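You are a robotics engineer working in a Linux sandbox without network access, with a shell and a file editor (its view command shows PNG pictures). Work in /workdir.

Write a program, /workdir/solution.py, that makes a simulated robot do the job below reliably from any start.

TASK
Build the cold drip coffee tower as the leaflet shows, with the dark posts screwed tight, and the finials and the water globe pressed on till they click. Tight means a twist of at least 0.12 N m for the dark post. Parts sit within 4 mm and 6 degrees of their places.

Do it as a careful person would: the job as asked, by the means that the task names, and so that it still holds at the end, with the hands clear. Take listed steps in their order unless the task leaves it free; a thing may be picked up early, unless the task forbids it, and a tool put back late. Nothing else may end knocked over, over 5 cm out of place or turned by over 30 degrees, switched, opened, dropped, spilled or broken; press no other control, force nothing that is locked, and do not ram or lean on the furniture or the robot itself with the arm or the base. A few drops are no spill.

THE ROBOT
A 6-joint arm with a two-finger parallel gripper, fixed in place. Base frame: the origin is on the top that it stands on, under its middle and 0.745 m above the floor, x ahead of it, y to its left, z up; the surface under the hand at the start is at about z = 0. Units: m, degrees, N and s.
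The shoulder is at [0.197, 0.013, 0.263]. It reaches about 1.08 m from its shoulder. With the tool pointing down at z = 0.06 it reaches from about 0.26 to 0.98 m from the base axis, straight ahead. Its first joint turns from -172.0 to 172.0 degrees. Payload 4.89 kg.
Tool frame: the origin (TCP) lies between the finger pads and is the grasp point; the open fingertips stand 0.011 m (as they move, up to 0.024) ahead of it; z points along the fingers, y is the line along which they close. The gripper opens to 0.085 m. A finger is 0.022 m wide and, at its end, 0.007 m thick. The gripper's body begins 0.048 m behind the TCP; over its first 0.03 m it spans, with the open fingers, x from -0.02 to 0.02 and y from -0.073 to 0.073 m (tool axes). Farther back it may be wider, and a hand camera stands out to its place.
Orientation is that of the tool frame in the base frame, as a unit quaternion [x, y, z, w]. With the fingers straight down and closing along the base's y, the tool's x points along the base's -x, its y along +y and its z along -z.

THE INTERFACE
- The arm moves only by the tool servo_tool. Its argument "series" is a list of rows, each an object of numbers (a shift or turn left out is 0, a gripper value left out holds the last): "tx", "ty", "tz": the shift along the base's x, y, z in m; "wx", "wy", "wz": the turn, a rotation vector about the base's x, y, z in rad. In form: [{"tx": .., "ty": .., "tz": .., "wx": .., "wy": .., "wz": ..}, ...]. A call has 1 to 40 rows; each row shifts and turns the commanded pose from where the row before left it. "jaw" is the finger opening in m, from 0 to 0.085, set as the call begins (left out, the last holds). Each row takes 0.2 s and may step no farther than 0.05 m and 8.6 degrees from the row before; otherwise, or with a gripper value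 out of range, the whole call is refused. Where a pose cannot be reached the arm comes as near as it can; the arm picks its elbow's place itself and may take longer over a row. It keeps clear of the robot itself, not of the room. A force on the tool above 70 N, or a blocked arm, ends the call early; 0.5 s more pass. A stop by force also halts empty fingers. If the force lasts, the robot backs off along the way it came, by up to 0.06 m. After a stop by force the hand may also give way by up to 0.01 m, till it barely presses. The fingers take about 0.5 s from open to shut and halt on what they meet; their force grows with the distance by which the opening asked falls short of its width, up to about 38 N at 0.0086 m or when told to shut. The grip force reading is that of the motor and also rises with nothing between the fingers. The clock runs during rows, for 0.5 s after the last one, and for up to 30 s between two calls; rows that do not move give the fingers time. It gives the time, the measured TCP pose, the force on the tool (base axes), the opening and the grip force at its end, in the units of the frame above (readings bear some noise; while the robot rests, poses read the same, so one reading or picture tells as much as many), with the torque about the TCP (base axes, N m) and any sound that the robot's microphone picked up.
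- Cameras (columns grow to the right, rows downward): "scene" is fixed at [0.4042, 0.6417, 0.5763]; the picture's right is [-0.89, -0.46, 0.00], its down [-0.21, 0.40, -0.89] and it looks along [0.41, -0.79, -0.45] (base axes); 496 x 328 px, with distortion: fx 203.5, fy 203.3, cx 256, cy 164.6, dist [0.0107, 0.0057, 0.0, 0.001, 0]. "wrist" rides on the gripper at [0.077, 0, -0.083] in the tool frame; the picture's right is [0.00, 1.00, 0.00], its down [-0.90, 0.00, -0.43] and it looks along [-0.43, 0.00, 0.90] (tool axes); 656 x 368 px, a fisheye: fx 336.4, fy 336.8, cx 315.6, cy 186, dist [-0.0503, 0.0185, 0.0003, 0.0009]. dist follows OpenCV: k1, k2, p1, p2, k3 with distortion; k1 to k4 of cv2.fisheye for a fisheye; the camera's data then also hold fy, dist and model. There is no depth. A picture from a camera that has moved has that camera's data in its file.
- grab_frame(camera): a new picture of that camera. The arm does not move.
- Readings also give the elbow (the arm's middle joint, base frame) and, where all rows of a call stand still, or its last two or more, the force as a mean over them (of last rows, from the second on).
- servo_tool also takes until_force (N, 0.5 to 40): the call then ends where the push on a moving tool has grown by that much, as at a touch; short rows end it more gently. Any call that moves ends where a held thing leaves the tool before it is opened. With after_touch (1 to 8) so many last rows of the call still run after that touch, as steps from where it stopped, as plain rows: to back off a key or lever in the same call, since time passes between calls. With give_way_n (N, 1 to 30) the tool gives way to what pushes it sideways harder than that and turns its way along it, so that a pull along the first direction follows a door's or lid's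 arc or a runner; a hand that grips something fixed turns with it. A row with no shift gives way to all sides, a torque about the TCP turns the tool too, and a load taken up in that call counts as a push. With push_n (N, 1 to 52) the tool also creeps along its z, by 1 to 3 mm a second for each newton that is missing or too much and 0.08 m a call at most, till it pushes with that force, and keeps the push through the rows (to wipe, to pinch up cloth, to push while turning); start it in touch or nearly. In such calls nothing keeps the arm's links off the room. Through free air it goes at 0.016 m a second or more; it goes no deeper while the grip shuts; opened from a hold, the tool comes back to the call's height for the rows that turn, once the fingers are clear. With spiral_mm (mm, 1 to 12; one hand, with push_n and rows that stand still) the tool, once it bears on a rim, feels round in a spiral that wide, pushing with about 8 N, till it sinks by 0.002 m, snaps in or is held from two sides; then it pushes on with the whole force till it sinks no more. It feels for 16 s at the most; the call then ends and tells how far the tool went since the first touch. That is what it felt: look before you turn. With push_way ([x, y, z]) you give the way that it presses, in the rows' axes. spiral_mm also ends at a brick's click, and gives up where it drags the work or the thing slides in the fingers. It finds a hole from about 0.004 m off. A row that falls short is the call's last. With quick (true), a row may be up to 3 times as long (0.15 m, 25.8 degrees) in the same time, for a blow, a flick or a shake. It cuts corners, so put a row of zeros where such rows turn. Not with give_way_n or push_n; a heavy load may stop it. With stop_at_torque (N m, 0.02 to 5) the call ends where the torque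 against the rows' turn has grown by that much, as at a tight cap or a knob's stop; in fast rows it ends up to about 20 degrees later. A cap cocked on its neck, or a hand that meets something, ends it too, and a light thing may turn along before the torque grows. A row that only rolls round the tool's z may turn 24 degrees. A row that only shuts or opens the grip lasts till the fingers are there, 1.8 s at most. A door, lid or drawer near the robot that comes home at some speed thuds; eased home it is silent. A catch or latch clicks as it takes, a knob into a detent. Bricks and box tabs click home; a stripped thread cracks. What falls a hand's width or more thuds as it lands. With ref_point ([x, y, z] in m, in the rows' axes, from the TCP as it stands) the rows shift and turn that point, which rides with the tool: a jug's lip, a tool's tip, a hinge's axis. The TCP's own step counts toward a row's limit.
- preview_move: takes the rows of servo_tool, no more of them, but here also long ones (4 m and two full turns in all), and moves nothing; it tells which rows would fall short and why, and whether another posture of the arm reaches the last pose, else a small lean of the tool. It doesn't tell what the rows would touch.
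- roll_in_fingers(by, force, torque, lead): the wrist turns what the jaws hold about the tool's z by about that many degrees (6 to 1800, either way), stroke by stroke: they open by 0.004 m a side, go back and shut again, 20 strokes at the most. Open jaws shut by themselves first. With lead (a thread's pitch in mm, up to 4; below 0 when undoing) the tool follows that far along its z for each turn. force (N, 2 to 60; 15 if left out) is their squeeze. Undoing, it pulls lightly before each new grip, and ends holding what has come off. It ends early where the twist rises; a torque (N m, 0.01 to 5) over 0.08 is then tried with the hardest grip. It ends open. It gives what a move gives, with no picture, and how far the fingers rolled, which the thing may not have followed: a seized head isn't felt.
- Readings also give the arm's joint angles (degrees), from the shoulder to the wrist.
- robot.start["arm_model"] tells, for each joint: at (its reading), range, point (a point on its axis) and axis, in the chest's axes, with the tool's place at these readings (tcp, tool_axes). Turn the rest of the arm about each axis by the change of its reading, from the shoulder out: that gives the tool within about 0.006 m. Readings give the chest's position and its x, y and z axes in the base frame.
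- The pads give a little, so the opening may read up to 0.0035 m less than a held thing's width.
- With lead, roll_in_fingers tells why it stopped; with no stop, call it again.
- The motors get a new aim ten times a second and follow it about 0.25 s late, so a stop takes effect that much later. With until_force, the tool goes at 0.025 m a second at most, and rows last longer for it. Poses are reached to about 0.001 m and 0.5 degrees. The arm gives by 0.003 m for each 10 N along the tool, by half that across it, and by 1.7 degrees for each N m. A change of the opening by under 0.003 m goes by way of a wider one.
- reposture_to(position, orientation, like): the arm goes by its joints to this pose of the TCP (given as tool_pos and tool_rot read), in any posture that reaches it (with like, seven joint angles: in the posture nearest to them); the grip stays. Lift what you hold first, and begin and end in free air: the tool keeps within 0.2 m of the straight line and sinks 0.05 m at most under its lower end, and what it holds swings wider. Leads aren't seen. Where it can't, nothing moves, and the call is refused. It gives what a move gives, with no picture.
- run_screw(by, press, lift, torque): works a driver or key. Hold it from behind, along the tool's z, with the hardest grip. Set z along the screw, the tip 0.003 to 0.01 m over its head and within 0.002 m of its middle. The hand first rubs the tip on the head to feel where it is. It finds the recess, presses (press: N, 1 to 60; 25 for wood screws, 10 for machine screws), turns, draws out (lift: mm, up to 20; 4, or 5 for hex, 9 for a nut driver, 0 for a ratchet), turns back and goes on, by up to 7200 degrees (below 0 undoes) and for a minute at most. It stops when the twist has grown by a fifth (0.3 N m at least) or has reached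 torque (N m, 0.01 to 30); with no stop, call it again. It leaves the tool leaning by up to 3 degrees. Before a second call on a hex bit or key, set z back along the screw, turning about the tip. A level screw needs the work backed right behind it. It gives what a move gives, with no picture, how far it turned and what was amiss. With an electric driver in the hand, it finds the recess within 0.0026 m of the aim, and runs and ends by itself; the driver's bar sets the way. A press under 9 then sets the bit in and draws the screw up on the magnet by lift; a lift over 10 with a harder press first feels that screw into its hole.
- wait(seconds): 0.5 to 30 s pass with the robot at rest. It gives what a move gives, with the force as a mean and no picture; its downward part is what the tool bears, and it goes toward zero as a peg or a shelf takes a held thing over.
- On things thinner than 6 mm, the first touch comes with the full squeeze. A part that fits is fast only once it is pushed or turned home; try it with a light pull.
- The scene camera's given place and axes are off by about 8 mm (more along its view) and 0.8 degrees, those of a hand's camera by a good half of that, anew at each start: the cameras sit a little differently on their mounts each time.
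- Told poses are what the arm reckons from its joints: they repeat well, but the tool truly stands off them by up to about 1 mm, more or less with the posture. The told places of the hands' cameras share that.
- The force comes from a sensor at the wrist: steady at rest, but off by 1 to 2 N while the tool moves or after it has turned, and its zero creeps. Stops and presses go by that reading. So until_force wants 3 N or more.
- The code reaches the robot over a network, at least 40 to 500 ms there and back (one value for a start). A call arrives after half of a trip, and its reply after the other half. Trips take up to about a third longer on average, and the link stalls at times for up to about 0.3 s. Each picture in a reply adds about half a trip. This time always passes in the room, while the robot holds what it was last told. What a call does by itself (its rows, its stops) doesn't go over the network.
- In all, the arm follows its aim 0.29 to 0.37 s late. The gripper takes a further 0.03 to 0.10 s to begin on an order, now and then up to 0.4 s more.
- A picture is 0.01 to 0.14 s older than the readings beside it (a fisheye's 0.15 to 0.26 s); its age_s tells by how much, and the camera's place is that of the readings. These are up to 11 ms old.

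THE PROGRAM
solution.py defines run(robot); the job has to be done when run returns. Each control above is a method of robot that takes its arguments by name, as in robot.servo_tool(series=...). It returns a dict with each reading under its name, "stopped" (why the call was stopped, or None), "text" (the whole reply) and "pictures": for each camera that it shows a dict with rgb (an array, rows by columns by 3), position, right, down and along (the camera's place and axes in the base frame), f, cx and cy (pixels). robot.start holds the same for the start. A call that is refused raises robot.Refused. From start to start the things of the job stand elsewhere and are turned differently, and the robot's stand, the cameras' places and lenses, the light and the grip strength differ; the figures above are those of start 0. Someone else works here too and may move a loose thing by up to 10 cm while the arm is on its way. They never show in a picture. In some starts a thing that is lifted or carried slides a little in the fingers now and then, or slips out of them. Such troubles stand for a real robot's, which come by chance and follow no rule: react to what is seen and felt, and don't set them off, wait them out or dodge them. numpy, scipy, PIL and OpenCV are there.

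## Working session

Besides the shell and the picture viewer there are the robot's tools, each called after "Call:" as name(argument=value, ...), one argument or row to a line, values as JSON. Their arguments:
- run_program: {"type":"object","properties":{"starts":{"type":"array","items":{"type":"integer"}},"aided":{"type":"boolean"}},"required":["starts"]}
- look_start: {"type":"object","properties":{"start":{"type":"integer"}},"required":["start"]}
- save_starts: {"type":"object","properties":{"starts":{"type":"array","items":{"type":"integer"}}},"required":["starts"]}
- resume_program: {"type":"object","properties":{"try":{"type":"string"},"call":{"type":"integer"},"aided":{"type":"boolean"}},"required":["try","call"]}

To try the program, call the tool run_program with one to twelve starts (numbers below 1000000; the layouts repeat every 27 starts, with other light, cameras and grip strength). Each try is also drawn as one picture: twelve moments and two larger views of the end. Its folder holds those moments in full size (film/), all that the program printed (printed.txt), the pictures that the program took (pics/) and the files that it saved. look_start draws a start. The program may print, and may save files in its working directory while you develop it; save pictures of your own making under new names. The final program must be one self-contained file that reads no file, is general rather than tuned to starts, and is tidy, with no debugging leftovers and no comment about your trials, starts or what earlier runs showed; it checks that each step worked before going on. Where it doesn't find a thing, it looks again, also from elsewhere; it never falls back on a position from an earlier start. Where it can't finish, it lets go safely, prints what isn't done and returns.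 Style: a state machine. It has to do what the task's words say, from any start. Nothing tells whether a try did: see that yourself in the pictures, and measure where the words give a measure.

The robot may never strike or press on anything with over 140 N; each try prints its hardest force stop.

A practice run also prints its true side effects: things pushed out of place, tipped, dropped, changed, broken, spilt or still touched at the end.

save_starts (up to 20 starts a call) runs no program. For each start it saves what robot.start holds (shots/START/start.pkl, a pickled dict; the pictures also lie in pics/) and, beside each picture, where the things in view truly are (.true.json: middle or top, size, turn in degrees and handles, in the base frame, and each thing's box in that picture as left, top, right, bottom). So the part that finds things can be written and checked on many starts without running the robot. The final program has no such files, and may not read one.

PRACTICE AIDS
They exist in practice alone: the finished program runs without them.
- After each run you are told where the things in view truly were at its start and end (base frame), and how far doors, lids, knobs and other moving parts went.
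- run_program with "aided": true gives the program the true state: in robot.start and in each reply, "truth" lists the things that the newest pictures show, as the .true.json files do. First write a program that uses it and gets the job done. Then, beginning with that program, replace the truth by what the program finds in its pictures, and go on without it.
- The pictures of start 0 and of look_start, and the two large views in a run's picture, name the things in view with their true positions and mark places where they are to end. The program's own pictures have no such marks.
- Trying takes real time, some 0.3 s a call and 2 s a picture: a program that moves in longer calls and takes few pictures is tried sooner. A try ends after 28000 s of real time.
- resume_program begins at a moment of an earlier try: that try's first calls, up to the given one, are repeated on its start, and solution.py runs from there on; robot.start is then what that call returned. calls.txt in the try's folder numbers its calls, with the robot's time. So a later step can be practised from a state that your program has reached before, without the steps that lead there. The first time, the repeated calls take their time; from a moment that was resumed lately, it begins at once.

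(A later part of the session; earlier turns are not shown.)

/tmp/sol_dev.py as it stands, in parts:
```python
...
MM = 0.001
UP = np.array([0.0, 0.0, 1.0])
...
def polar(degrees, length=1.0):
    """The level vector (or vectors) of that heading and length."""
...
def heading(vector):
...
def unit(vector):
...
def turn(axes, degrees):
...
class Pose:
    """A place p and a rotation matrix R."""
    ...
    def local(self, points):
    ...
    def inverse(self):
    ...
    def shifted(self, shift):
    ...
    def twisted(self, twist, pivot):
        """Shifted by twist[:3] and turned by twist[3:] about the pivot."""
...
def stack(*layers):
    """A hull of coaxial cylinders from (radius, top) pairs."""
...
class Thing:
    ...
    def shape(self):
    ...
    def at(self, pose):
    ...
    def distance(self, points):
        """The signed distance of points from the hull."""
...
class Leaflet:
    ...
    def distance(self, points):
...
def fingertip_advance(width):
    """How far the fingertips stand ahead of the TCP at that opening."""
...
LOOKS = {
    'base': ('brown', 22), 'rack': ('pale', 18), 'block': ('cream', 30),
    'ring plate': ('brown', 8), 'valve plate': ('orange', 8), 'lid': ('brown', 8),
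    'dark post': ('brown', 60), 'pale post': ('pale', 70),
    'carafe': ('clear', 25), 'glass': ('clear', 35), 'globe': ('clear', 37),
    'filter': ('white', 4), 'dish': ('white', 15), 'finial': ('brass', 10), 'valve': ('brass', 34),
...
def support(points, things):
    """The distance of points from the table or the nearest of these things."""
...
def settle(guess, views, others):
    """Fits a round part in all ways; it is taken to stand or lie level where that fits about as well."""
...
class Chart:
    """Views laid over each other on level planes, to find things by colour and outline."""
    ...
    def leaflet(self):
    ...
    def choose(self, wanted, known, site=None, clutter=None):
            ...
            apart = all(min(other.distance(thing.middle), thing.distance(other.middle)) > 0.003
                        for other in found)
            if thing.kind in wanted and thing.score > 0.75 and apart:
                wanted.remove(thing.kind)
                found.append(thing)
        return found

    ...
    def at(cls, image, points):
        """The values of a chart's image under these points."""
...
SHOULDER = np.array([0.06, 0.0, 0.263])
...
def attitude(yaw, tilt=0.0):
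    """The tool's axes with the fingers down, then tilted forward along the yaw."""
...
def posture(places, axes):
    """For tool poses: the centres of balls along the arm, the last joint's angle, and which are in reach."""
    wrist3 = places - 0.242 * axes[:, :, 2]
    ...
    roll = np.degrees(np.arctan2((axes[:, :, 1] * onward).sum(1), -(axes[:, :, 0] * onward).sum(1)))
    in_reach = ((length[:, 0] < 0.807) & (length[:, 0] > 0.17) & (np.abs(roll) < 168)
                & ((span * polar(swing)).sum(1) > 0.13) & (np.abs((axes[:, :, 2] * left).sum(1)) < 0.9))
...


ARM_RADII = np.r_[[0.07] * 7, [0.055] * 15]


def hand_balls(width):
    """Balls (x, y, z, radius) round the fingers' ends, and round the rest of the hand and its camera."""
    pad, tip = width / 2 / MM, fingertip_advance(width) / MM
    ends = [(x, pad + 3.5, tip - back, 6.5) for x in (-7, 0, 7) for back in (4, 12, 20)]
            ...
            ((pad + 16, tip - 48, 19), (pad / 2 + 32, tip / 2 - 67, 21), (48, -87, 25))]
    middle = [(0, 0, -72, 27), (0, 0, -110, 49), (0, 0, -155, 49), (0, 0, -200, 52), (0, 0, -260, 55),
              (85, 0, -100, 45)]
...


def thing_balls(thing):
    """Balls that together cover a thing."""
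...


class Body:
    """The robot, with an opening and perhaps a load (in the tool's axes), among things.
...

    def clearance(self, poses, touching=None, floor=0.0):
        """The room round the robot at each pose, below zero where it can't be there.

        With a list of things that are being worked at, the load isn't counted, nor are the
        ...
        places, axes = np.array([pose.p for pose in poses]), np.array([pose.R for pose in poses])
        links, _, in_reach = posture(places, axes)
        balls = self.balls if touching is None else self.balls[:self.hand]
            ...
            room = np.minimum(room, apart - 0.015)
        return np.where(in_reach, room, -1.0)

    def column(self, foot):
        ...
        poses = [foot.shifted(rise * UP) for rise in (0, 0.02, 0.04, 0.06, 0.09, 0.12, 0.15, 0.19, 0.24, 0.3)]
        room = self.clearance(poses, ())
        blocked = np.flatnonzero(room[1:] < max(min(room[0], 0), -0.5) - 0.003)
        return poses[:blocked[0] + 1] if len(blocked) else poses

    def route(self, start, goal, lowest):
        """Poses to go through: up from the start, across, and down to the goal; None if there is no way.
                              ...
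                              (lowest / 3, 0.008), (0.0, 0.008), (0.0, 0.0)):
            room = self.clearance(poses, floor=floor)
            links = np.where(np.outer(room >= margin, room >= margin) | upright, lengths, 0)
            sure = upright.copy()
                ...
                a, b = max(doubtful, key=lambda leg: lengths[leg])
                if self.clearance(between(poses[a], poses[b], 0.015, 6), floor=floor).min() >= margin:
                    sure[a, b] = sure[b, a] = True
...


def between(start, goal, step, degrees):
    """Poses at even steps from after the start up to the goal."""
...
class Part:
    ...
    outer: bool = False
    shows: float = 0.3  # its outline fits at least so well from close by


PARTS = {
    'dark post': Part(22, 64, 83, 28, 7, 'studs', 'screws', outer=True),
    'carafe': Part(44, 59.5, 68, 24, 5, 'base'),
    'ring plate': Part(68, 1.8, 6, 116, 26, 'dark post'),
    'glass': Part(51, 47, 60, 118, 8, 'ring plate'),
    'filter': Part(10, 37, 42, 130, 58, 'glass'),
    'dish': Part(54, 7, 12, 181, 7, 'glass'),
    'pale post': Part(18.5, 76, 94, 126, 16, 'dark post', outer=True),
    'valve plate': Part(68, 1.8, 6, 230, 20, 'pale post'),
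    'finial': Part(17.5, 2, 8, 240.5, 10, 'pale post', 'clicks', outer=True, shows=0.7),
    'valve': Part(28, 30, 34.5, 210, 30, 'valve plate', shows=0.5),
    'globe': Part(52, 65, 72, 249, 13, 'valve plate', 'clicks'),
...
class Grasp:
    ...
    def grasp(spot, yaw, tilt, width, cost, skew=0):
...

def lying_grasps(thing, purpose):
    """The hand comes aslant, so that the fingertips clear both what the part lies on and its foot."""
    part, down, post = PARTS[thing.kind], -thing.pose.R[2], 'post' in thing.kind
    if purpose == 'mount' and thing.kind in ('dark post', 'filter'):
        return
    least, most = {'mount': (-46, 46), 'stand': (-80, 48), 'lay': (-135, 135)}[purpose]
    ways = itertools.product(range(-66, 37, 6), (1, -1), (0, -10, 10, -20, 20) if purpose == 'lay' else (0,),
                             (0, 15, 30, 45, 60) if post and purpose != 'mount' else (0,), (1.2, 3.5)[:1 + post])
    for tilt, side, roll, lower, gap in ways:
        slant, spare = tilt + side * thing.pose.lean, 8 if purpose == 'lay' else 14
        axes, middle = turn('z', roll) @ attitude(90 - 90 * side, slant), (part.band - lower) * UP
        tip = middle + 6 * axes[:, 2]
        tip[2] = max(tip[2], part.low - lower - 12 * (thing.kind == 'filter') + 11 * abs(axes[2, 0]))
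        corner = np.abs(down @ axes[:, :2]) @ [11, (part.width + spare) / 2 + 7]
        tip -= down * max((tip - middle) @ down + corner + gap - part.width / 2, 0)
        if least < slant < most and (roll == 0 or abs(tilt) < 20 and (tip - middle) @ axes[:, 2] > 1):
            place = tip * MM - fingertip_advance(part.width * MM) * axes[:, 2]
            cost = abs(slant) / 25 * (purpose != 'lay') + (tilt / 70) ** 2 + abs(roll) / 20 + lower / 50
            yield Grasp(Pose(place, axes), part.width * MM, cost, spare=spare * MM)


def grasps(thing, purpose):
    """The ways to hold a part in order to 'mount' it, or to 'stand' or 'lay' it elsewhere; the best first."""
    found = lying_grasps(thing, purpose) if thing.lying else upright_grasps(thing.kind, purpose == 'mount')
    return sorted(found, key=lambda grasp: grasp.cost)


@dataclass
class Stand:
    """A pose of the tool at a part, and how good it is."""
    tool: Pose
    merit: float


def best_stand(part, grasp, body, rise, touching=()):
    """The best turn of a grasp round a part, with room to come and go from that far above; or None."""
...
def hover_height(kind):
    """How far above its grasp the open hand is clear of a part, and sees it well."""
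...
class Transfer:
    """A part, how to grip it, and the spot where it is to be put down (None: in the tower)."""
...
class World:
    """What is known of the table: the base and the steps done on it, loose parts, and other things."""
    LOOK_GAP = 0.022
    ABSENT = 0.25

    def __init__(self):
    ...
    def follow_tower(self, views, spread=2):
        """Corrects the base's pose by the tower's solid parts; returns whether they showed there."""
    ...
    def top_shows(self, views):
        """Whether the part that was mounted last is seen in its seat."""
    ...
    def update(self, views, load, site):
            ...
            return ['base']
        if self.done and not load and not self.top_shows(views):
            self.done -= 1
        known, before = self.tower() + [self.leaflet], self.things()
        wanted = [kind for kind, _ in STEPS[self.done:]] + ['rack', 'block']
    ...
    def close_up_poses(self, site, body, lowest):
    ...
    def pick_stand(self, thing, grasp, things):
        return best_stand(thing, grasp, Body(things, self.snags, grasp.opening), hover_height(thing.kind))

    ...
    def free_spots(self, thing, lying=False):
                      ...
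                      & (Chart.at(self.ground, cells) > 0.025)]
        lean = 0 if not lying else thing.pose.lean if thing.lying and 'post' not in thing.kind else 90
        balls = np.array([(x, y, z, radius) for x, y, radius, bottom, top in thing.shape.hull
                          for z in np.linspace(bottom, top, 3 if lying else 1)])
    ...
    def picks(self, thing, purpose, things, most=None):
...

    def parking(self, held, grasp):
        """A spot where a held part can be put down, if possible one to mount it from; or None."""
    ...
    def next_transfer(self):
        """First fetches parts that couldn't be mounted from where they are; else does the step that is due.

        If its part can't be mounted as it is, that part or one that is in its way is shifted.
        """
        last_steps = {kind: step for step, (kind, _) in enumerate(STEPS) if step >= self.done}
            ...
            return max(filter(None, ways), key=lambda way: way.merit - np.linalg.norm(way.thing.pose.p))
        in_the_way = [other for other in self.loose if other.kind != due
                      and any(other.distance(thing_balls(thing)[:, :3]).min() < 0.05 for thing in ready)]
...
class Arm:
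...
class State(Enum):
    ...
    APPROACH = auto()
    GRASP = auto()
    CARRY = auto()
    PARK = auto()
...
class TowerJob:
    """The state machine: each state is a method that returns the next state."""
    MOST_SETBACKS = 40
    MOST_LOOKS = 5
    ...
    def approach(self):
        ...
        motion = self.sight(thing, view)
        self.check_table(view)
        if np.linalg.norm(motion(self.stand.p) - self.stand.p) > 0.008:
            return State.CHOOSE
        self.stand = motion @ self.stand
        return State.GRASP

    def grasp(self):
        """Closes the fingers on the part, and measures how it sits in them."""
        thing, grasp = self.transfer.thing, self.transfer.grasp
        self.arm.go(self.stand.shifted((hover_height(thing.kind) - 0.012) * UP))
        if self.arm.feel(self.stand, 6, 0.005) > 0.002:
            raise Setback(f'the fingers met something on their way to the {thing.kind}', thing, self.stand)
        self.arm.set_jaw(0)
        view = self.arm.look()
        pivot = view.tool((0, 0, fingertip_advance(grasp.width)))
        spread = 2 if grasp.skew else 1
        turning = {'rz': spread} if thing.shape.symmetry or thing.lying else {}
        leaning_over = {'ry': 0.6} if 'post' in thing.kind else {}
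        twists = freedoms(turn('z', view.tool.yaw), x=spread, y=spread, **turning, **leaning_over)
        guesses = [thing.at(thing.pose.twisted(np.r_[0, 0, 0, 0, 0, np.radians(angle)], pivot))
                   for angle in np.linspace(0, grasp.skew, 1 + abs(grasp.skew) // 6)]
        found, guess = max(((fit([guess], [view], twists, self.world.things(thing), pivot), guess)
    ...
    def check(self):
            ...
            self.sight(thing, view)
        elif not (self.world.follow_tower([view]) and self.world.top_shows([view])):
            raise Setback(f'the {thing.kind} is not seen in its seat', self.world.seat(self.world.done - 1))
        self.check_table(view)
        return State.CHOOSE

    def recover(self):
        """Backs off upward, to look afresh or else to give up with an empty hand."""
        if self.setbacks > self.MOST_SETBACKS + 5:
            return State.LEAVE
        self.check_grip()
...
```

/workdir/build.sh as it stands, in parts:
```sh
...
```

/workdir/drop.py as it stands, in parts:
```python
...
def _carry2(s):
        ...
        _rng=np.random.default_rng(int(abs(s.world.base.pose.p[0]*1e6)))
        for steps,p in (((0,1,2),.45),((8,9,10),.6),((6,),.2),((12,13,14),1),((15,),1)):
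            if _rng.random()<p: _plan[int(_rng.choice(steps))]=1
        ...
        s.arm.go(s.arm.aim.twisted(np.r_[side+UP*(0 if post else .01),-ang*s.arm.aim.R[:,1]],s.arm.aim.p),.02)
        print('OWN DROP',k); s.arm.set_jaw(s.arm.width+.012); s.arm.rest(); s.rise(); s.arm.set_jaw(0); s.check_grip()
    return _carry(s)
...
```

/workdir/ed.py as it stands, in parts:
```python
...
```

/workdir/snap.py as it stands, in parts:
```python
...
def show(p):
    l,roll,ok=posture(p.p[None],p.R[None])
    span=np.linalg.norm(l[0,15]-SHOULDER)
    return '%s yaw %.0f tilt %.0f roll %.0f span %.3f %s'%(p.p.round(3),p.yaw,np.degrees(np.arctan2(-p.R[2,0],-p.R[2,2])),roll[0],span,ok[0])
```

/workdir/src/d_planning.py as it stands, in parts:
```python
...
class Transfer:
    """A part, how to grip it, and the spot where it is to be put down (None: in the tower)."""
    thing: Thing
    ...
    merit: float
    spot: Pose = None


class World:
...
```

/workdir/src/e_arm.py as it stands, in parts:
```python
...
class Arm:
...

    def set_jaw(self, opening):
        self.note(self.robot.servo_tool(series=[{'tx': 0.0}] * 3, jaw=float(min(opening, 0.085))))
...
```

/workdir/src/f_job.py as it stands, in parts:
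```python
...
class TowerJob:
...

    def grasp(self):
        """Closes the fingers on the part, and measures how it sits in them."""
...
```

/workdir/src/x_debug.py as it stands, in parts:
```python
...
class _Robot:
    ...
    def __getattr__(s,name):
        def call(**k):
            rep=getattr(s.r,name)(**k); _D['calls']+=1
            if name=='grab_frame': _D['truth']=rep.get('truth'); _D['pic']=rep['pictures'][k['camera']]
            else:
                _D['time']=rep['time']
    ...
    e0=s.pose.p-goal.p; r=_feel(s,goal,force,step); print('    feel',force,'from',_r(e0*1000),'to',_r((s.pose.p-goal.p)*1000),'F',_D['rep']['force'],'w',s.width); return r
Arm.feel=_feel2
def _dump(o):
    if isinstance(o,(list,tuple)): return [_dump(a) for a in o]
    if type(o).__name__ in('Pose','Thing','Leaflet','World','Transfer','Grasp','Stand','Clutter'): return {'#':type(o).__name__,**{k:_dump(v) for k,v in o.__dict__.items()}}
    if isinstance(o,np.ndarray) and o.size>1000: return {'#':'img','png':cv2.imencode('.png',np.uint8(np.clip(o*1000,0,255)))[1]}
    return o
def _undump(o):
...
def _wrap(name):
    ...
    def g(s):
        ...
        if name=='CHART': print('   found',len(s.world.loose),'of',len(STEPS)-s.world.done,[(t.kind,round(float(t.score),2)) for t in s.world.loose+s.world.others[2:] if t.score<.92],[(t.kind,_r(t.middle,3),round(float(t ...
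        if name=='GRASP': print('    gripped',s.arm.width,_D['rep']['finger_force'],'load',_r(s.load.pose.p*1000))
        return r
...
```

View /workdir/pics/m1.png

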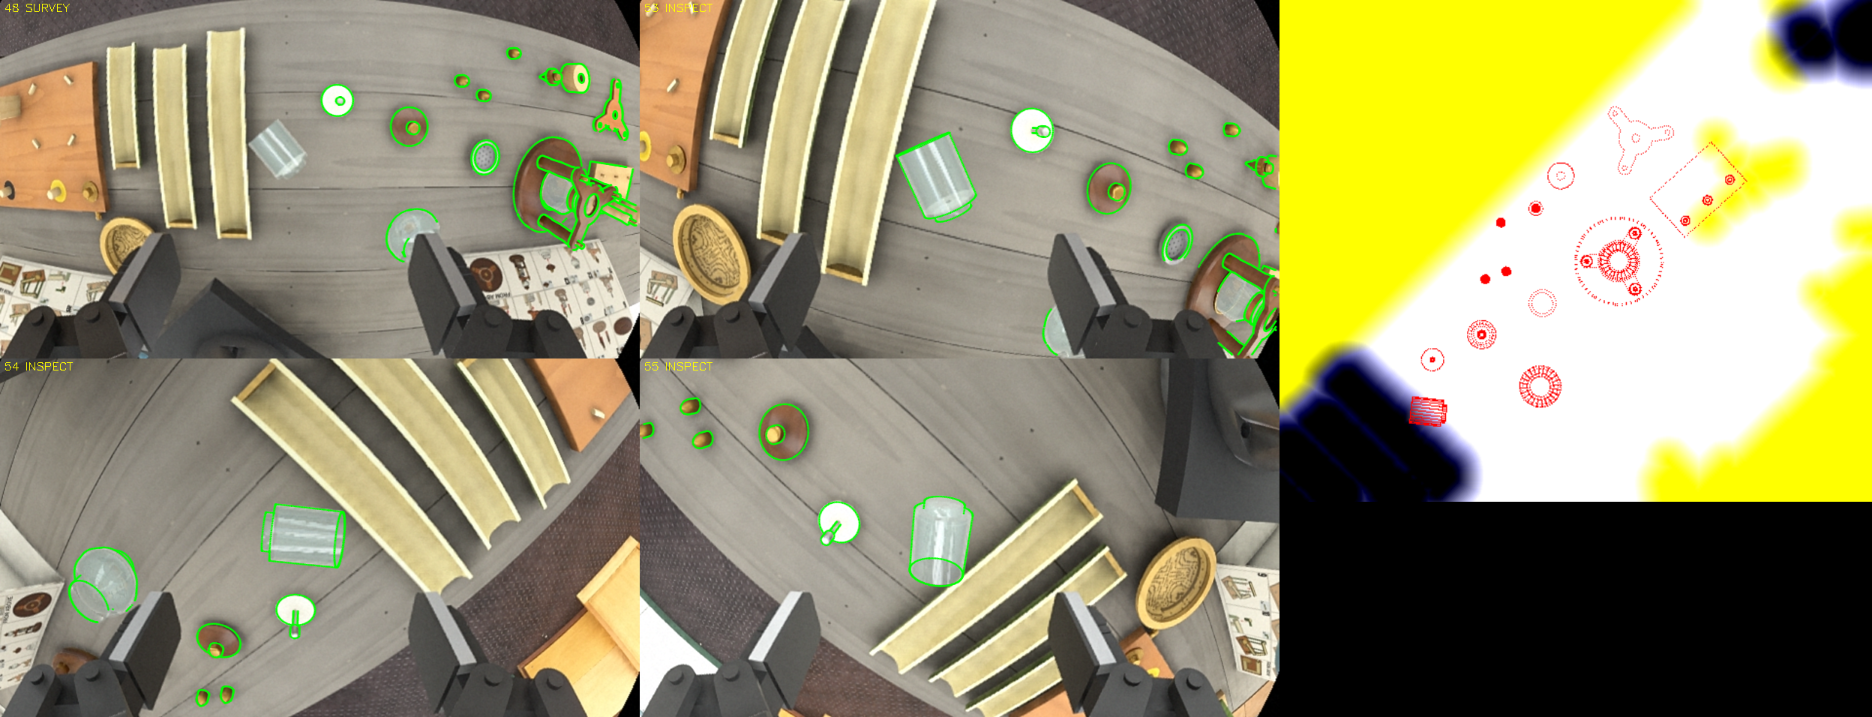

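```bash
cd /workdir && grep -l "pop" runs/0{19,2}*/log.txt runs/019*/printed.txt 2>/dev/null; grep -c pop runs/024*/log.txt; python - <<'E'
from ed import *
# reach as a margin
sub(D,'''the last joint's angle, and which are in reach."""''','''the last joint's angle, and the reach to spare."""''')
span(D,"    in_reach = ((length[:, 0] < 0.807)","ARM_RADII",'''    spare = np.min([0.815 - length[:, 0], length[:, 0] - 0.162, (176 - np.abs(roll)) * MM,
                    (span * polar(swing)).sum(1) - 0.122, 0.9 - np.abs((axes[:, :, 2] * left).sum(1))], axis=0)
    return SHOULDER + np.stack(balls, 1), roll, spare


''')
sub(D,"links, _, in_reach = posture(places, axes)","links, _, spare = posture(places, axes)")
sub(D,"return np.where(in_reach, room, -1.0)","return np.where(spare > reserve, room, -1.0)")
sub(D,"def clearance(self, poses, touching=None, floor=0.0):","def clearance(self, poses, touching=None, floor=0.0, reserve=0.008):")
sub(D,"below zero where it can't be there.\n","below zero where it can't be with some reach in reserve.\n")
sub(D,"room = self.clearance(poses, ())\n","room = self.clearance(poses, (), reserve=0.002)\n")
sub(D,'''            room = self.clearance(poses, floor=floor)
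            links''','''            room = np.r_[margin, self.clearance(poses[1:], floor=floor, reserve=0.002)]
            links''')
sub(D,"self.clearance(between(poses[a], poses[b], 0.015, 6), floor=floor).min() >= margin","self.clearance(between(poses[a], poses[b], 0.015, 6), floor=floor, reserve=0.002).min() >= margin")

# more holds on lying parts, palm check
span(D,"def lying_grasps","def grasps(",'''def lying_grasps(thing, purpose):
    """The hand comes aslant, so that the fingertips clear both what the part lies on and its foot."""
    part, down, post = PARTS[thing.kind], -thing.pose.R[2], 'post' in thing.kind
    if purpose == 'mount' and thing.kind in ('dark post', 'filter'):
        return
    least, most = {'mount': (-46, 46), 'stand': (-80, 48), 'lay': (-135, 135)}[purpose]
    lowest = {'mount': 0, 'stand': part.low - 14, 'lay': part.band - 8}[purpose] * (post or thing.kind == 'glass')
    ways = itertools.product(range(-66, 37, 6), (1, -1), (0, -10, 10, -20, 20) if purpose == 'lay' else (0,),
                             np.linspace(0, lowest, 1 + int(lowest / 15)), (1.2, 3.5)[:1 + post])
    for tilt, side, roll, lower, gap in ways:
        slant, spare = tilt + side * thing.pose.lean, 8 if purpose == 'lay' else 14
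        axes, middle = turn('z', roll) @ attitude(90 - 90 * side, slant), (part.band - lower) * UP
        tip = middle + 6 * axes[:, 2]
        tip[2] = max(tip[2], part.low - lower - 12 * (thing.kind == 'filter') + 11 * abs(axes[2, 0]))
        corner = np.abs(down @ axes[:, :2]) @ [11, (part.width + spare) / 2 + 7]
        tip -= down * max((tip - middle) @ down + corner + gap - part.width / 2, 0)
        hand = Pose(tip * MM - fingertip_advance(part.width * MM) * axes[:, 2], axes)
        if least < slant < most and (roll == 0 or abs(tilt) < 20 and (tip - middle) @ axes[:, 2] > 1):
            cost = abs(slant) / 25 * (purpose != 'lay') + (tilt / 70) ** 2 + abs(roll) / 20 + lower / 50
            if (thing.distance(thing.pose(hand(PALM[:2, :3]))) > PALM[:2, 3]).all():
                yield Grasp(hand, part.width * MM, cost, spare=spare * MM)


def rolling_touches(thing, way):
    """Shut fingertips on the top of a lying part, set so that they hardly overhang its rear."""
    skin = thing.pose(thing.shape.edges[:, :3])
    top = skin[skin[:, 2] > skin[:, 2].max() - MM].mean(0)
    for tilt, back in itertools.product((0, -15, 15, -30, 30), (0, 180)):
        axes = Rotation.from_rotvec(np.radians(tilt) * way).as_matrix() @ attitude(heading(way) + back)
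        tip = top + 4 * MM * way + 7 * MM * abs(axes[2, 1]) * UP
        hand = thing.pose.inverse() @ Pose(tip - fingertip_advance(0) * axes[:, 2], axes)
        yield Grasp(hand, 0.0, abs(tilt) / 20, spare=0.0)


''')
span(D,"ARM_RADII = ","def hand_balls",'''ARM_RADII = np.r_[[0.07] * 7, [0.055] * 15]
PALM = MM * np.array([(0, 0, -72, 27), (0, 0, -110, 49), (0, 0, -155, 49), (0, 0, -200, 52), (0, 0, -260, 55),
                      (85, 0, -100, 45)])


''')
span(D,"    middle = [(0, 0, -72, 27)","def thing_balls",'''    ends, rest = (MM * np.vstack([balls, np.multiply(balls, [1, -1, 1, 1])]) for balls in (ends, rest))
    return ends, np.vstack([rest, PALM])


''')
sub(D,"    LOOK_GAP = 0.022\n","    LOOK_GAP = 0.022\n    STROKES = (0.011, 0.022)\n")
sub(D,'''        return best_stand(thing, grasp, Body(things, self.snags, grasp.opening), hover_height(thing.kind))''','''        body = Body(things, self.snags, grasp.opening)
        return best_stand(thing, grasp, body, hover_height(thing.kind), () if grasp.width else things)''')
sub(D,'''        lean = 0 if not lying else thing.pose.lean if thing.lying and 'post' not in thing.kind else 90
''','''        lean = lying * (PARTS[thing.kind].rests or (thing.pose.lean if thing.lying else 90))
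''')
sub(D,"    shows: float = 0.3  #","    rests: float = 0    # the lean at which it is laid down, if it has a good one\n    shows: float = 0.3  #")
sub(D,"'studs', 'screws', outer=True)","'studs', 'screws', outer=True, rests=90)")
sub(D,"16, 'dark post', outer=True)","16, 'dark post', outer=True, rests=90)")
sub(D,"'clicks', outer=True, shows=0.7)","'clicks', outer=True, rests=90, shows=0.7)")
sub(D,"'valve plate', shows=0.5)","'valve plate', rests=68, shows=0.5)")
sub(D,'''    def parking(self''','''    def rolling(self, thing):
        """A way to roll a lying part toward the nearest place where the fingers get round it, or None."""
        things, step, best = self.things(thing), sum(self.STROKES) / 2, None
        core = thing_balls(thing)[:, :3]
        for way in (thing.pose.R[:, 1], -thing.pose.R[:, 1]):
            for count in range(1, 6):
                points = core + count * step * way
                if support(points + 0.003 * UP, things).min() < 0.002 or Chart.at(self.ground, points).min() == 0:
                    break
                if self.picks(thing.at(thing.pose.shifted(count * step * way)), 'lay', things):
                    for touch in rolling_touches(thing, way):
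                        stand = self.pick_stand(thing, touch, things)
                        if stand and (best is None or stand.merit - touch.cost - count > best.merit):
                            best = Transfer(thing, touch, stand.merit - touch.cost - count,
                                            thing.pose.shifted(step * way))
                    break
        return best

    def freeing(self, thing, last_steps):
        """A way to shift a part that can't be mounted as it is, or else a neighbour that is in its way."""
        near = sorted((other for other in self.loose if other is not thing and other.distance(thing.middle) < 0.12),
                      key=lambda other: other.distance(thing.middle))
        shift, purpose = self.shifting(thing, self.done), 'lay' if thing.lying else 'stand'
        for count in range(1, 0 if shift or self.picks(thing, purpose, self.things(thing)) else len(near) + 1):
            if self.picks(thing, purpose, [other for other in self.things(thing) if other not in near[:count]]):
                shift = self.shifting(near[count - 1], last_steps[near[count - 1].kind])
                break
        return shift or (self.rolling(thing) if thing.lying else None)

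    def parking(self''')
span(D,"        in_the_way = [other",None,'''        return next(filter(None, (self.freeing(thing, last_steps) for thing in ready)), None)
''')
sub(D,'''        """First fetches parts that couldn't be mounted from where they are; else does the step that is due.

        If its part can't be mounted as it is, that part or one that is in its way is shifted.
        """''','''        """First fetches parts that couldn't be mounted from where they are; else sees to the step that is due."""''')
sub(D,'''        if self.done and not load and not self.top_shows(views):
            self.done -= 1
''','')
sub(C,'''                        for other in found)
            if thing.kind in wanted and thing.score > 0.75 and apart:''','''                        for other in found)
            taken = any(other.distance(thing.middle) < 0.002 or np.linalg.norm(other.top - thing.middle) < 0.016
                        for other in known if other.kind in LOOKS and other.kind != 'rack')
            if thing.kind in wanted and thing.score > 0.75 and apart and not taken:''')

sub(F,"    GRASP = auto()\n","    ROLL = auto()\n    GRASP = auto()\n")
sub(F,"MOST_SETBACKS = 40","MOST_SETBACKS = 30")
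sub(F,'''        self.stand = motion @ self.stand
        return State.GRASP
''','''        self.stand = motion @ self.stand
        return State.GRASP if grasp.width else State.ROLL

    def roll(self):
        """Rolls a lying part a little way under the fingertips, so that they can get round it."""
        thing, above = self.transfer.thing, self.stand.shifted(0.01 * UP)
        way = np.sign((self.transfer.spot.p - thing.pose.p) @ thing.pose.R[:, 1]) * thing.pose.R[:, 1]
        for stroke in World.STROKES:
            self.arm.settle(above)
            if self.arm.feel(self.stand.shifted(-0.004 * UP), 3) > 0.009:
                raise Setback(f'the fingers met something on their way to the {thing.kind}', thing, self.stand)
            self.arm.go(self.arm.aim.shifted(-0.0013 * UP))
            self.arm.go(self.arm.aim.shifted(stroke * way), 0.002)
            self.arm.go(above.shifted(stroke * way), 0.003)
            thing.pose = thing.pose.shifted(stroke / 2 * way)
        self.arm.go(self.stand.shifted(hover_height(thing.kind) * UP))
        return State.CHECK
''')
span(F,"        elif not (self.world.follow_tower([view])","        self.check_table(view)\n        return State.CHOOSE",'''        elif not (self.world.follow_tower([view]) and self.world.top_shows([view])):
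            seat = self.world.seat(self.world.done - 1)
            views = self.look_from(self.world.close_up_poses(seat.middle, self.body(), self.lowest))
            if not self.world.follow_tower(views, 3):
                raise Setback('the tower is not where it was')
            if not self.world.top_shows(views):
                self.world.done -= 1
                raise Setback(f'the {thing.kind} is not in its seat', seat)
''')
sub(X,"            rep=getattr(s.r,name)(**k); _D['calls']+=1\n","            rep=getattr(s.r,name)(**k); _D['calls']+=1\n            if _D['calls']>1000: raise RuntimeError('call cap')\n")
E
sed -i 's/span=np.linalg.norm(l\[0,15\]-SHOULDER)/span=np.linalg.norm(l[0,15]-SHOULDER); ok=ok.round(3)/' snap.py
cat > t32.py <<'E'
from t31 import *
for f in sys.argv[1:] or ('runs/024_start4/s0287_C*','runs/024_start19/s0363_C*','runs/024_start20/s0652_C*',sorted(glob.glob('runs/022_start20/s*_CHOOSE*'))[-1]):
    j=snap(f); w=j.world; w.snags=[]; print('##',f,[(t.kind,t.middle.round(3),round(t.pose.lean)) for t in w.loose if t.lying])
    for i in range(5):
        t0=time.time(); n=w.next_transfer()
        if not n: print('none'); break
        print(n.thing.kind,'ROLL' if not n.grasp.width else '',n.spot and (n.spot.p.round(3),round(n.spot.lean)),show(w.pick_stand(n.thing,n.grasp,w.things(n.thing)).tool),'%.1f s'%(time.time()-t0))
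        if not n.spot: break
        n.thing.pose=n.spot
j=snap('runs/024_start17/s0589_S*'); w=j.world; b=Body(w.things(),[],.085); print([show(p) for p in b.route(j.aim,survey_poses(0)[0],.09)])
E
python t32.py
```

```text
runs/024_start18/log.txt
runs/024_start20/log.txt
runs/024_start12/log.txt:0
runs/024_start15/log.txt:0
runs/024_start17/log.txt:0
runs/024_start18/log.txt:1
runs/024_start19/log.txt:0
runs/024_start20/log.txt:13
runs/024_start22/log.txt:0
runs/024_start4/log.txt:0
## runs/024_start4/s0287_C* [('glass', array([0.339, 0.183, 0.026]), 90)]
glass  (array([0.525, 0.16 , 0.026]), 90) [0.338 0.153 0.04 ] yaw 83 tilt 12 roll -90 span 0.203 0.041 1.8 s
glass  None [0.598 0.16  0.032] yaw 0 tilt -66 roll 1 span 0.725 0.09 0.3 s
## runs/024_start19/s0363_C* [('pale post', array([ 0.66 , -0.391,  0.01 ]), 90)]
none
## runs/024_start20/s0652_C* [('valve', array([ 0.522, -0.03 ,  0.019]), 120)]
valve  (array([ 0.45 , -0.065,  0.001]), 68) [ 0.522 -0.047  0.029] yaw -88 tilt -18 roll 56 span 0.363 0.12 4.1 s
valve  None [ 0.485 -0.03   0.028] yaw 45 tilt -48 roll -37 span 0.464 0.139 0.1 s
## runs/022_start20/s0436_CHOOSE.pkl [('pale post', array([ 0.53 , -0.408,  0.009]), 90)]
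globe  (array([ 0.39, -0.14,  0.  ]), 0) [ 0.215 -0.184  0.086] yaw -140 tilt 56 roll 115 span 0.190 0.027 0.7 s
pale post  (array([ 0.78 , -0.155,  0.009]), 90) [ 0.537 -0.412  0.03 ] yaw -34 tilt -18 roll -16 span 0.597 0.16 4.5 s
pale post  None [ 0.78  -0.264  0.027] yaw -90 tilt -54 roll 34 span 0.770 0.045 0.3 s
['[0.635 0.004 0.191] yaw -33 tilt -13 roll 18 span 0.541 0.158', '[0.375 0.177 0.37 ] yaw -135 tilt -10 roll 138 span 0.384 0.038']
```

```bash
cd /workdir && grep -B6 -A6 pop runs/024_start18/log.txt | cut -c1-170; cat > t33.py <<'E'
from t31 import *
j=snap('runs/024_start19/s0363_C*'); w=j.world; t=[t for t in w.loose if t.lying][0]; th=w.things(t); core=thing_balls(t)[:,:3]
print(core.round(3)[[0,-1]],len(core))
for way in (t.pose.R[:,1],-t.pose.R[:,1]):
  for c in range(0,6):
    p=core+c*.0165*way; print(way.round(2),c,support(p+.003*UP,th).min().round(4),min((round(float(o.distance(p).min()),3),o.kind) for o in th),Chart.at(w.ground,p).min(),len(w.picks(t.at(t.pose.shifted(c*.0165*way)),'lay',th)))
  for g in list(rolling_touches(t,way))[:4]: p=t.pose@g.hand; print(show(p),why(Body(th,[],0),p,th))
E
python t33.py
```

```text
== step 13 finial [0.740 -0.009 0.000] tilt 8 skew 0   call 447 t 1082.6
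    fit v82 finial x1 dof2 score 0.90 n56 d[-0.4 1.4 0.0] r[0.0 0.0 0.0] err[0.7 1.4 -0.5]
    fit v82 finial x1 dof2 score 0.90 n56 d[-0.4 1.4 0.0] r[0.0 0.0 0.0] err[0.7 1.4 -0.5]
    feel 6 from [0.1 0.7 38.4] to [0.2 0.3 -0.5] F [-0.5, 0.0, -0.3] w 0.0392
    fit v83 finial x1 dof2 score 0.62 n29 d[0.5 1.2 0.0] r[0.0 0.0 0.0] err[0.4 0.5 -0.5]
    gripped 0.0176 26.1 load [0.7 0.1 26.7]
   ! servo_tool pop, thud, thud None  [-1.5, -1.2, 0.5] 0.0176
OWN DROP finial
CARRY: the finial is not in the fingers
   RECOVER call 464 t 1109.7
   SURVEY call 465 t 1111.4
    fit v84 base x13 dof3 score 0.72 n6080 d[0.9 -0.2 0.0] r[0.0 0.0 0.1] err[0.4 -0.4 -4.5]
   found 5 of 5 [] [('finial', '[0.761 -0.070 0.013]', 0, 0, 1.35)] mount [0.5 -2.8 3.6]
[[ 0.701 -0.432  0.01 ]
 [ 0.619 -0.35   0.01 ]] 9
[-0.71 -0.71  0.  ] 0 0.0109 (0.009, 'leaflet') 0.118 0
[-0.71 -0.71  0.  ] 1 -0.0034 (-0.005, 'leaflet') 0.126 0
[-0.71 -0.71  0.  ] 2 -0.0177 (-0.019, 'leaflet') 0.135 0
[-0.71 -0.71  0.  ] 3 -0.032 (-0.034, 'leaflet') 0.146 0
[-0.71 -0.71  0.  ] 4 -0.0463 (-0.048, 'leaflet') 0.16 0
[-0.71 -0.71  0.  ] 5 -0.0606 (-0.062, 'leaflet') 0.174 0
[ 0.666 -0.402  0.043] yaw -135 tilt 0 roll 91 span 0.615 0.085 [('leaflet', -0.038)]
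[ 0.666 -0.402  0.043] yaw 45 tilt -0 roll -89 span 0.615 0.087 [('leaflet', -0.046)]
[ 0.67  -0.407  0.044] yaw -135 tilt 0 roll 91 span 0.688 0.085 [('leaflet', -0.019), ('rack', 0.027)]
[ 0.67  -0.407  0.044] yaw 45 tilt -0 roll -89 span 0.688 0.087 [('leaflet', -0.048), ('rack', 0.027)]
[ 0.71  0.71 -0.  ] 0 0.0109 (0.009, 'leaflet') 0.118 0
[ 0.71  0.71 -0.  ] 1 -0.0022 (-0.002, 'rack') 0.109 0
[ 0.71  0.71 -0.  ] 2 -0.0069 (-0.01, 'rack') 0.105 0
[ 0.71  0.71 -0.  ] 3 -0.0069 (-0.01, 'rack') 0.101 0
[ 0.71  0.71 -0.  ] 4 -0.0069 (-0.01, 'rack') 0.101 0
[ 0.71  0.71 -0.  ] 5 -0.0069 (-0.01, 'rack') 0.103 3
[ 0.671 -0.397  0.043] yaw 45 tilt -0 roll -89 span 0.617 0.087 [('leaflet', -0.04), ('rack', 0.025)]
[ 0.671 -0.397  0.043] yaw -135 tilt 0 roll 91 span 0.617 0.085 [('leaflet', -0.034), ('rack', 0.025)]
[ 0.667 -0.392  0.044] yaw 45 tilt -0 roll -89 span 0.551 0.087 [('leaflet', -0.051), ('rack', 0.026)]
[ 0.667 -0.392  0.044] yaw -135 tilt 0 roll 91 span 0.551 0.085 [('leaflet', -0.051), ('rack', 0.026)]
```

```bash
cd /workdir && python vw.py 024_start19 60 62 63 64 raw; python - <<'E'
from snap import *
import tp
for n in range(15):
    w=tp.loadworld(n); r=[o for o in w.others if o.kind=='rack'][0]; L=w.leaflet.pose
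    c=L.local(r.pose(np.array([(-83,-52.5,0),(83,-52.5,0),(83,52.5,0),(-83,52.5,0)])*MM))
    print(n,np.sort(c[:,0])[:2].round(3),c[:,1].min().round(3),c[:,1].max().round(3),'base',(L.local(w.base.pose.p)[:2]).round(3))
E
```

```text
0 [0.02  0.028] -0.329 -0.158 base [0.157 0.02 ]
1 [0.047 0.048] -0.305 -0.138 base [ 0.184 -0.   ]
2 [0.012 0.027] -0.352 -0.177 base [ 0.175 -0.022]
3 [0.018 0.05 ] -0.385 -0.201 base [ 0.167 -0.037]
4 [0.063 0.068] -0.275 -0.106 base [0.124 0.022]
5 [0.075 0.084] -0.374 -0.202 base [ 0.153 -0.001]
6 [0.016 0.019] -0.319 -0.151 base [ 0.108 -0.014]
7 [0.034 0.044] -0.287 -0.115 base [0.125 0.009]
8 [0.054 0.078] -0.309 -0.13 base [0.184 0.021]
9 [0.011 0.017] -0.306 -0.136 base [ 0.196 -0.009]
10 [0.017 0.037] -0.359 -0.182 base [0.176 0.035]
11 [0.031 0.075] -0.338 -0.15 base [ 0.181 -0.003]
12 [0.016 0.025] -0.322 -0.151 base [0.191 0.002]
13 [0.047 0.064] -0.3 -0.124 base [ 0.158 -0.002]
14 [0.016 0.031] -0.292 -0.118 base [0.151 0.086]
```

View /workdir/pics/m1.png

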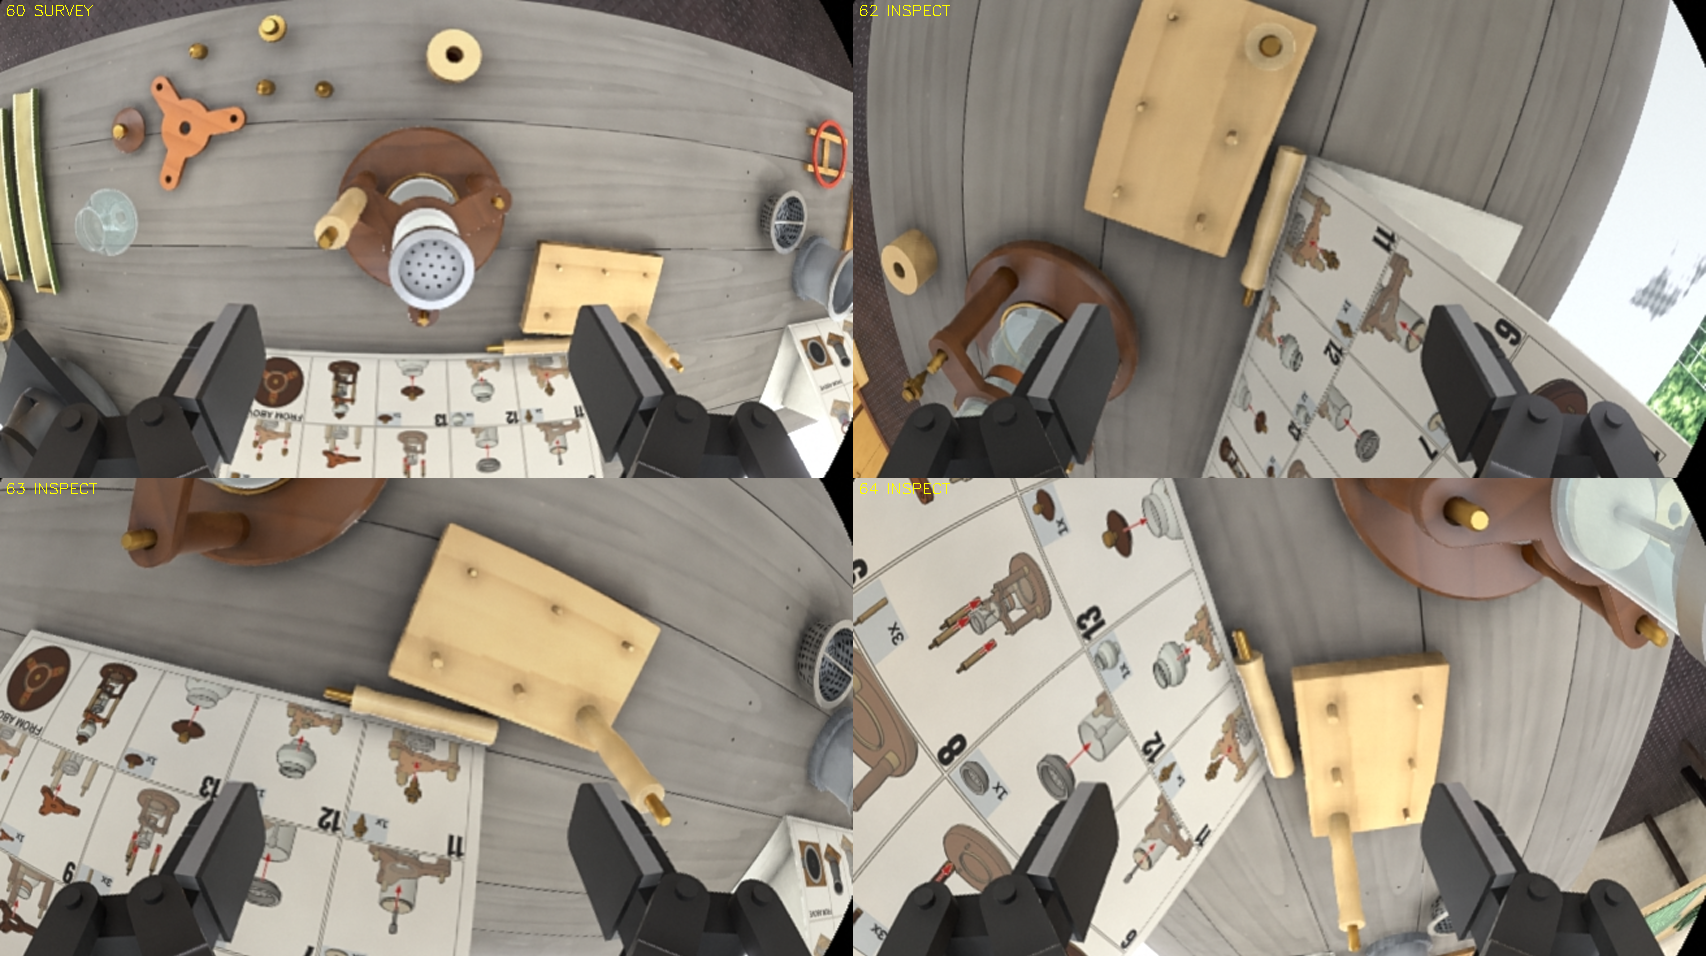

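```bash
cd /workdir && python - <<'E'
from ed import *
span(D,"def rolling_touches","def grasps(",'''def top_touches(thing, offset):
    """Shut fingertips on top of a lying part, set off so far to its left; the most upright first."""
    skin = thing.pose(thing.shape.edges[:, :3])
    top = skin[skin[:, 2] > skin[:, 2].max() - MM].mean(0)
    radius = top[2] - thing.pose(thing.pose.local(top) * UP)[2]
    leans = sorted(itertools.product((0, -12, 12, -24, 24), (0, -15, 15, -30, 30)), key=np.linalg.norm)
    for lean, yaw in itertools.product(leans, (90, -90)):
        axes = turn('ZXY', [thing.pose.yaw, *lean]) @ attitude(yaw)
        aside = offset - radius * np.sin(np.radians(lean[0]))
        tip = top + aside * thing.pose.R[:, 1] + 7 * MM * abs(axes[2, 1]) * UP
        hand = thing.pose.inverse() @ Pose(tip - fingertip_advance(0) * axes[:, 2], axes)
        yield Grasp(hand, 0.0, np.linalg.norm(lean) / 25, spare=0.0)


''')
sub(D,"    STROKES = (0.011, 0.022)\n","")
sub(D,'''    """A part, how to grip it, and the spot where it is to be put down (None: in the tower)."""''','''    """A part, how to grip it, and the spot where it is to go (None: the tower); or the strokes that nudge it there."""''')
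sub(D,"    spot: Pose = None\n","    spot: Pose = None\n    strokes: tuple = ()\n")
span(D,"    def rolling(self","    def freeing(",'''    def nudging(self, thing):
        """The first leg of a way to drag a lying part along, and roll it aside, till the fingers get round it."""
        things, core = self.things(thing), thing_balls(thing)[:, :3]
        ways = itertools.product(np.arange(-4, 5) * 0.025, np.arange(-3, 4) * 0.0165)
        for dragged, rolled in sorted(ways, key=lambda way: abs(way[0]) + 2 * abs(way[1]))[1:]:
            drag, roll = polar(thing.pose.yaw, dragged), rolled * thing.pose.R[:, 1]
            path = core + np.vstack([np.linspace(0 * drag, drag, 9), np.linspace(drag, drag + roll, 9)])[:, None]
            if (support(path, things).min() < min(support(core, things).min() - 0.003, 0.005)
                    or Chart.at(self.ground, path).min() == 0
                    or not self.picks(thing.at(thing.pose.shifted(drag + roll)), 'lay', things)):
                continue
            strokes = (drag,) if dragged else (0.011 * unit(roll), 0.022 * unit(roll))
            ends = [thing, thing.at(thing.pose.shifted(strokes[-1]))]
            for touch in top_touches(thing, 0 if dragged else 0.004 * np.sign(rolled)):
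                stands = [self.pick_stand(end, touch, things) for end in ends]
                if all(stand and stand.merit > 0.2 for stand in stands):
                    return Transfer(thing, touch, 0, thing.pose.shifted(sum(strokes) / len(strokes)), strokes)
        return None

''')
sub(D,"self.rolling(thing)","self.nudging(thing)")
sub(F,"    ROLL = auto()","    NUDGE = auto()")
span(F,"        return State.GRASP if grasp.width","    def grasp(self)",'''        return State.NUDGE if self.transfer.strokes else State.GRASP

    def nudge(self):
        """Moves a lying part a little way under the fingertips."""
        thing, above = self.transfer.thing, self.stand.shifted(0.01 * UP)
        for stroke in self.transfer.strokes:
            self.arm.settle(above)
            if self.arm.feel(self.stand.shifted(-0.005 * UP), 3) > 0.011:
                raise Setback(f'the fingers met something on their way to the {thing.kind}', thing, self.stand)
            self.arm.wipe(stroke, 4)
            self.arm.go(above.shifted(stroke), 0.003)
        thing.pose = self.transfer.spot
        self.arm.go(self.arm.aim.shifted((hover_height(thing.kind) - 0.01) * UP))
        return State.CHECK

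''')
sub(E,"    def set_jaw(",'''    def wipe(self, stroke, force):
        """Moves level by the stroke, bearing down with that force."""
        self.move(self.aim.shifted(stroke), 0.002, push_n=force, push_way=[0, 0, -1])
        self.aim = self.pose

    def set_jaw(''')
sub(X,"        if name=='GRASP':","        if name=='NUDGE': print('    nudged',[_r(k*1000) for k in t.strokes])\n        if name=='GRASP':")
sub(X,"Arm.feel=_feel2\n","""Arm.feel=_feel2
_wipe=Arm.wipe
def _wipe2(s,stroke,force):
    p=s.pose.p; _wipe(s,stroke,force); print('    wipe',_r(stroke*1000),'went',_r((s.pose.p-p)*1000),'F',_D['rep']['force'],_D['rep']['stopped'])
Arm.wipe=_wipe2
""")
E
python t32.py 'runs/024_start19/s0363_C*'; cat resume.sh
```

```text
## runs/024_start19/s0363_C* [('pale post', array([ 0.66 , -0.391,  0.01 ]), 90)]
pale post ROLL (array([ 0.651, -0.382,  0.01 ]), 90) [ 0.678 -0.399  0.043] yaw -138 tilt 12 roll 98 span 0.701 0.078 9.9 s
pale post ROLL (array([ 0.662, -0.37 ,  0.01 ]), 90) [ 0.627 -0.344  0.043] yaw -138 tilt 12 roll 99 span 0.629 0.077 4.8 s
pale post  (array([ 0.525, -0.17 ,  0.009]), 90) [ 0.601 -0.304  0.031] yaw -45 tilt -12 roll 8 span 0.570 0.168 4.1 s
pale post  None [ 0.525 -0.06   0.025] yaw 90 tilt -60 roll -86 span 0.386 0.034 0.3 s
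['[0.635 0.004 0.191] yaw -33 tilt -13 roll 18 span 0.541 0.158', '[0.375 0.177 0.37 ] yaw -135 tilt -10 roll 138 span 0.384 0.038']
#!/bin/bash
# ./resume.sh runs/NNN_startK/s0123_STATE.pkl [extra.py] : builds solution.py that goes on from that snapshot
cd /workdir; ./build.sh $2; python -c "
import sys,base64,zlib
print('_SNAP=%r'%base64.b64encode(zlib.compress(open('$1','rb').read())))" >> solution.py
```

```bash
cd /workdir && python - <<'E'
s=open('drop.py').read()
a=s.index("        ang=np"); b=s.index("        print('OWN DROP'")
s=s[:a]+'''        for tries in range(12):
            ang=np.radians(_rng.uniform(2,7) if post else _rng.uniform(15,40))*_rng.choice([-1,1])
            side=polar(_rng.uniform(0,360),.012)
            goal=s.arm.aim.twisted(np.r_[side+UP*(0 if post else .01),-ang*s.arm.aim.R[:,1]],s.arm.aim.p)
            if s.body().clearance(between(s.arm.aim,goal,.01,4),()).min()>.004: s.arm.go(goal,.02); break
'''+s[b:]
s=s.replace("((6,),.2),","((6,),.2),((3,5,7,16,17),.4),")
open('drop.py','w').write(s)
E
./resume.sh runs/024_start19/s0363_CHOOSE.pkl
```

```text
2078 solution.py
```

Call:
resume_program(
  try="024_start19",
  call=363,
  aided=true,
)

```text
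start 19: the program ran to its end; ended at 1438 s after 277 calls; force stops 0; side effects: none; picture: runs/025_start19/film.png
truly, at the start (base frame, m): tower base middle [0.675, -0.173, 0.018], turned 135.0 degrees; pale post middle [0.771, -0.453, 0.082], turned 129.0 degrees; pale post middle [0.733, -0.407, 0.082], turned 129.0 degrees; pale post middle [0.695, -0.36, 0.082], turned 129.0 degrees; coffee carafe middle [0.52, -0.1, 0.041], turned 115.0 degrees; wide ring plate middle [0.84, -0.259, 0.005], turned -50.0 degrees; grounds glass middle [0.619, -0.033, 0.035], turned 72.0 degrees; ceramic filter middle [0.478, 0.005, 0.025], turned -150.0 degrees; drip dish middle [0.351, -0.068, 0.009], turned -8.0 degrees; valve plate middle [0.994, -0.389, 0.005], turned -120.0 degrees; drip valve middle [1.026, -0.246, 0.026], turned -169.0 degrees; globe lid middle [0.497, 0.151, 0.016], turned -91.0 degrees; dark post middle [0.818, -0.415, 0.079], turned 129.0 degrees; brass finial middle [0.629, 0.135, 0.013], turned -28.0 degrees; dark post middle [0.779, -0.369, 0.079], turned 129.0 degrees; brass finial middle [0.652, 0.039, 0.013], turned 179.0 degrees
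truly, at the end (base frame, m): tower base middle [0.675, -0.173, 0.018], turned 135.0 degrees; pale post middle [0.63, -0.219, 0.188], turned -147.0 degrees; pale post middle [0.737, -0.19, 0.188], turned -84.0 degrees; pale post middle [0.659, -0.112, 0.188], turned 96.0 degrees; coffee carafe middle [0.675, -0.174, 0.065], turned 130.0 degrees; wide ring plate middle [0.691, -0.178, 0.121], turned -105.0 degrees; grounds glass middle [0.676, -0.175, 0.153], turned 77.0 degrees; ceramic filter middle [0.676, -0.175, 0.155], turned -154.0 degrees; drip dish middle [0.676, -0.175, 0.19], turned 7.0 degrees; valve plate middle [0.664, -0.186, 0.235], turned 135.0 degrees; drip valve middle [0.675, -0.174, 0.236], turned -153.0 degrees; globe lid middle [0.675, -0.174, 0.338], turned -116.0 degrees; dark post middle [0.737, -0.19, 0.083], turned 91.0 degrees; brass finial middle [0.659, -0.112, 0.253], turned -47.0 degrees; dark post middle [0.63, -0.219, 0.083], turned 97.0 degrees; brass finial middle [0.737, -0.19, 0.253], turned 128.0 degrees
The tower is built.
real time 499 cpu 29 calls 640
```

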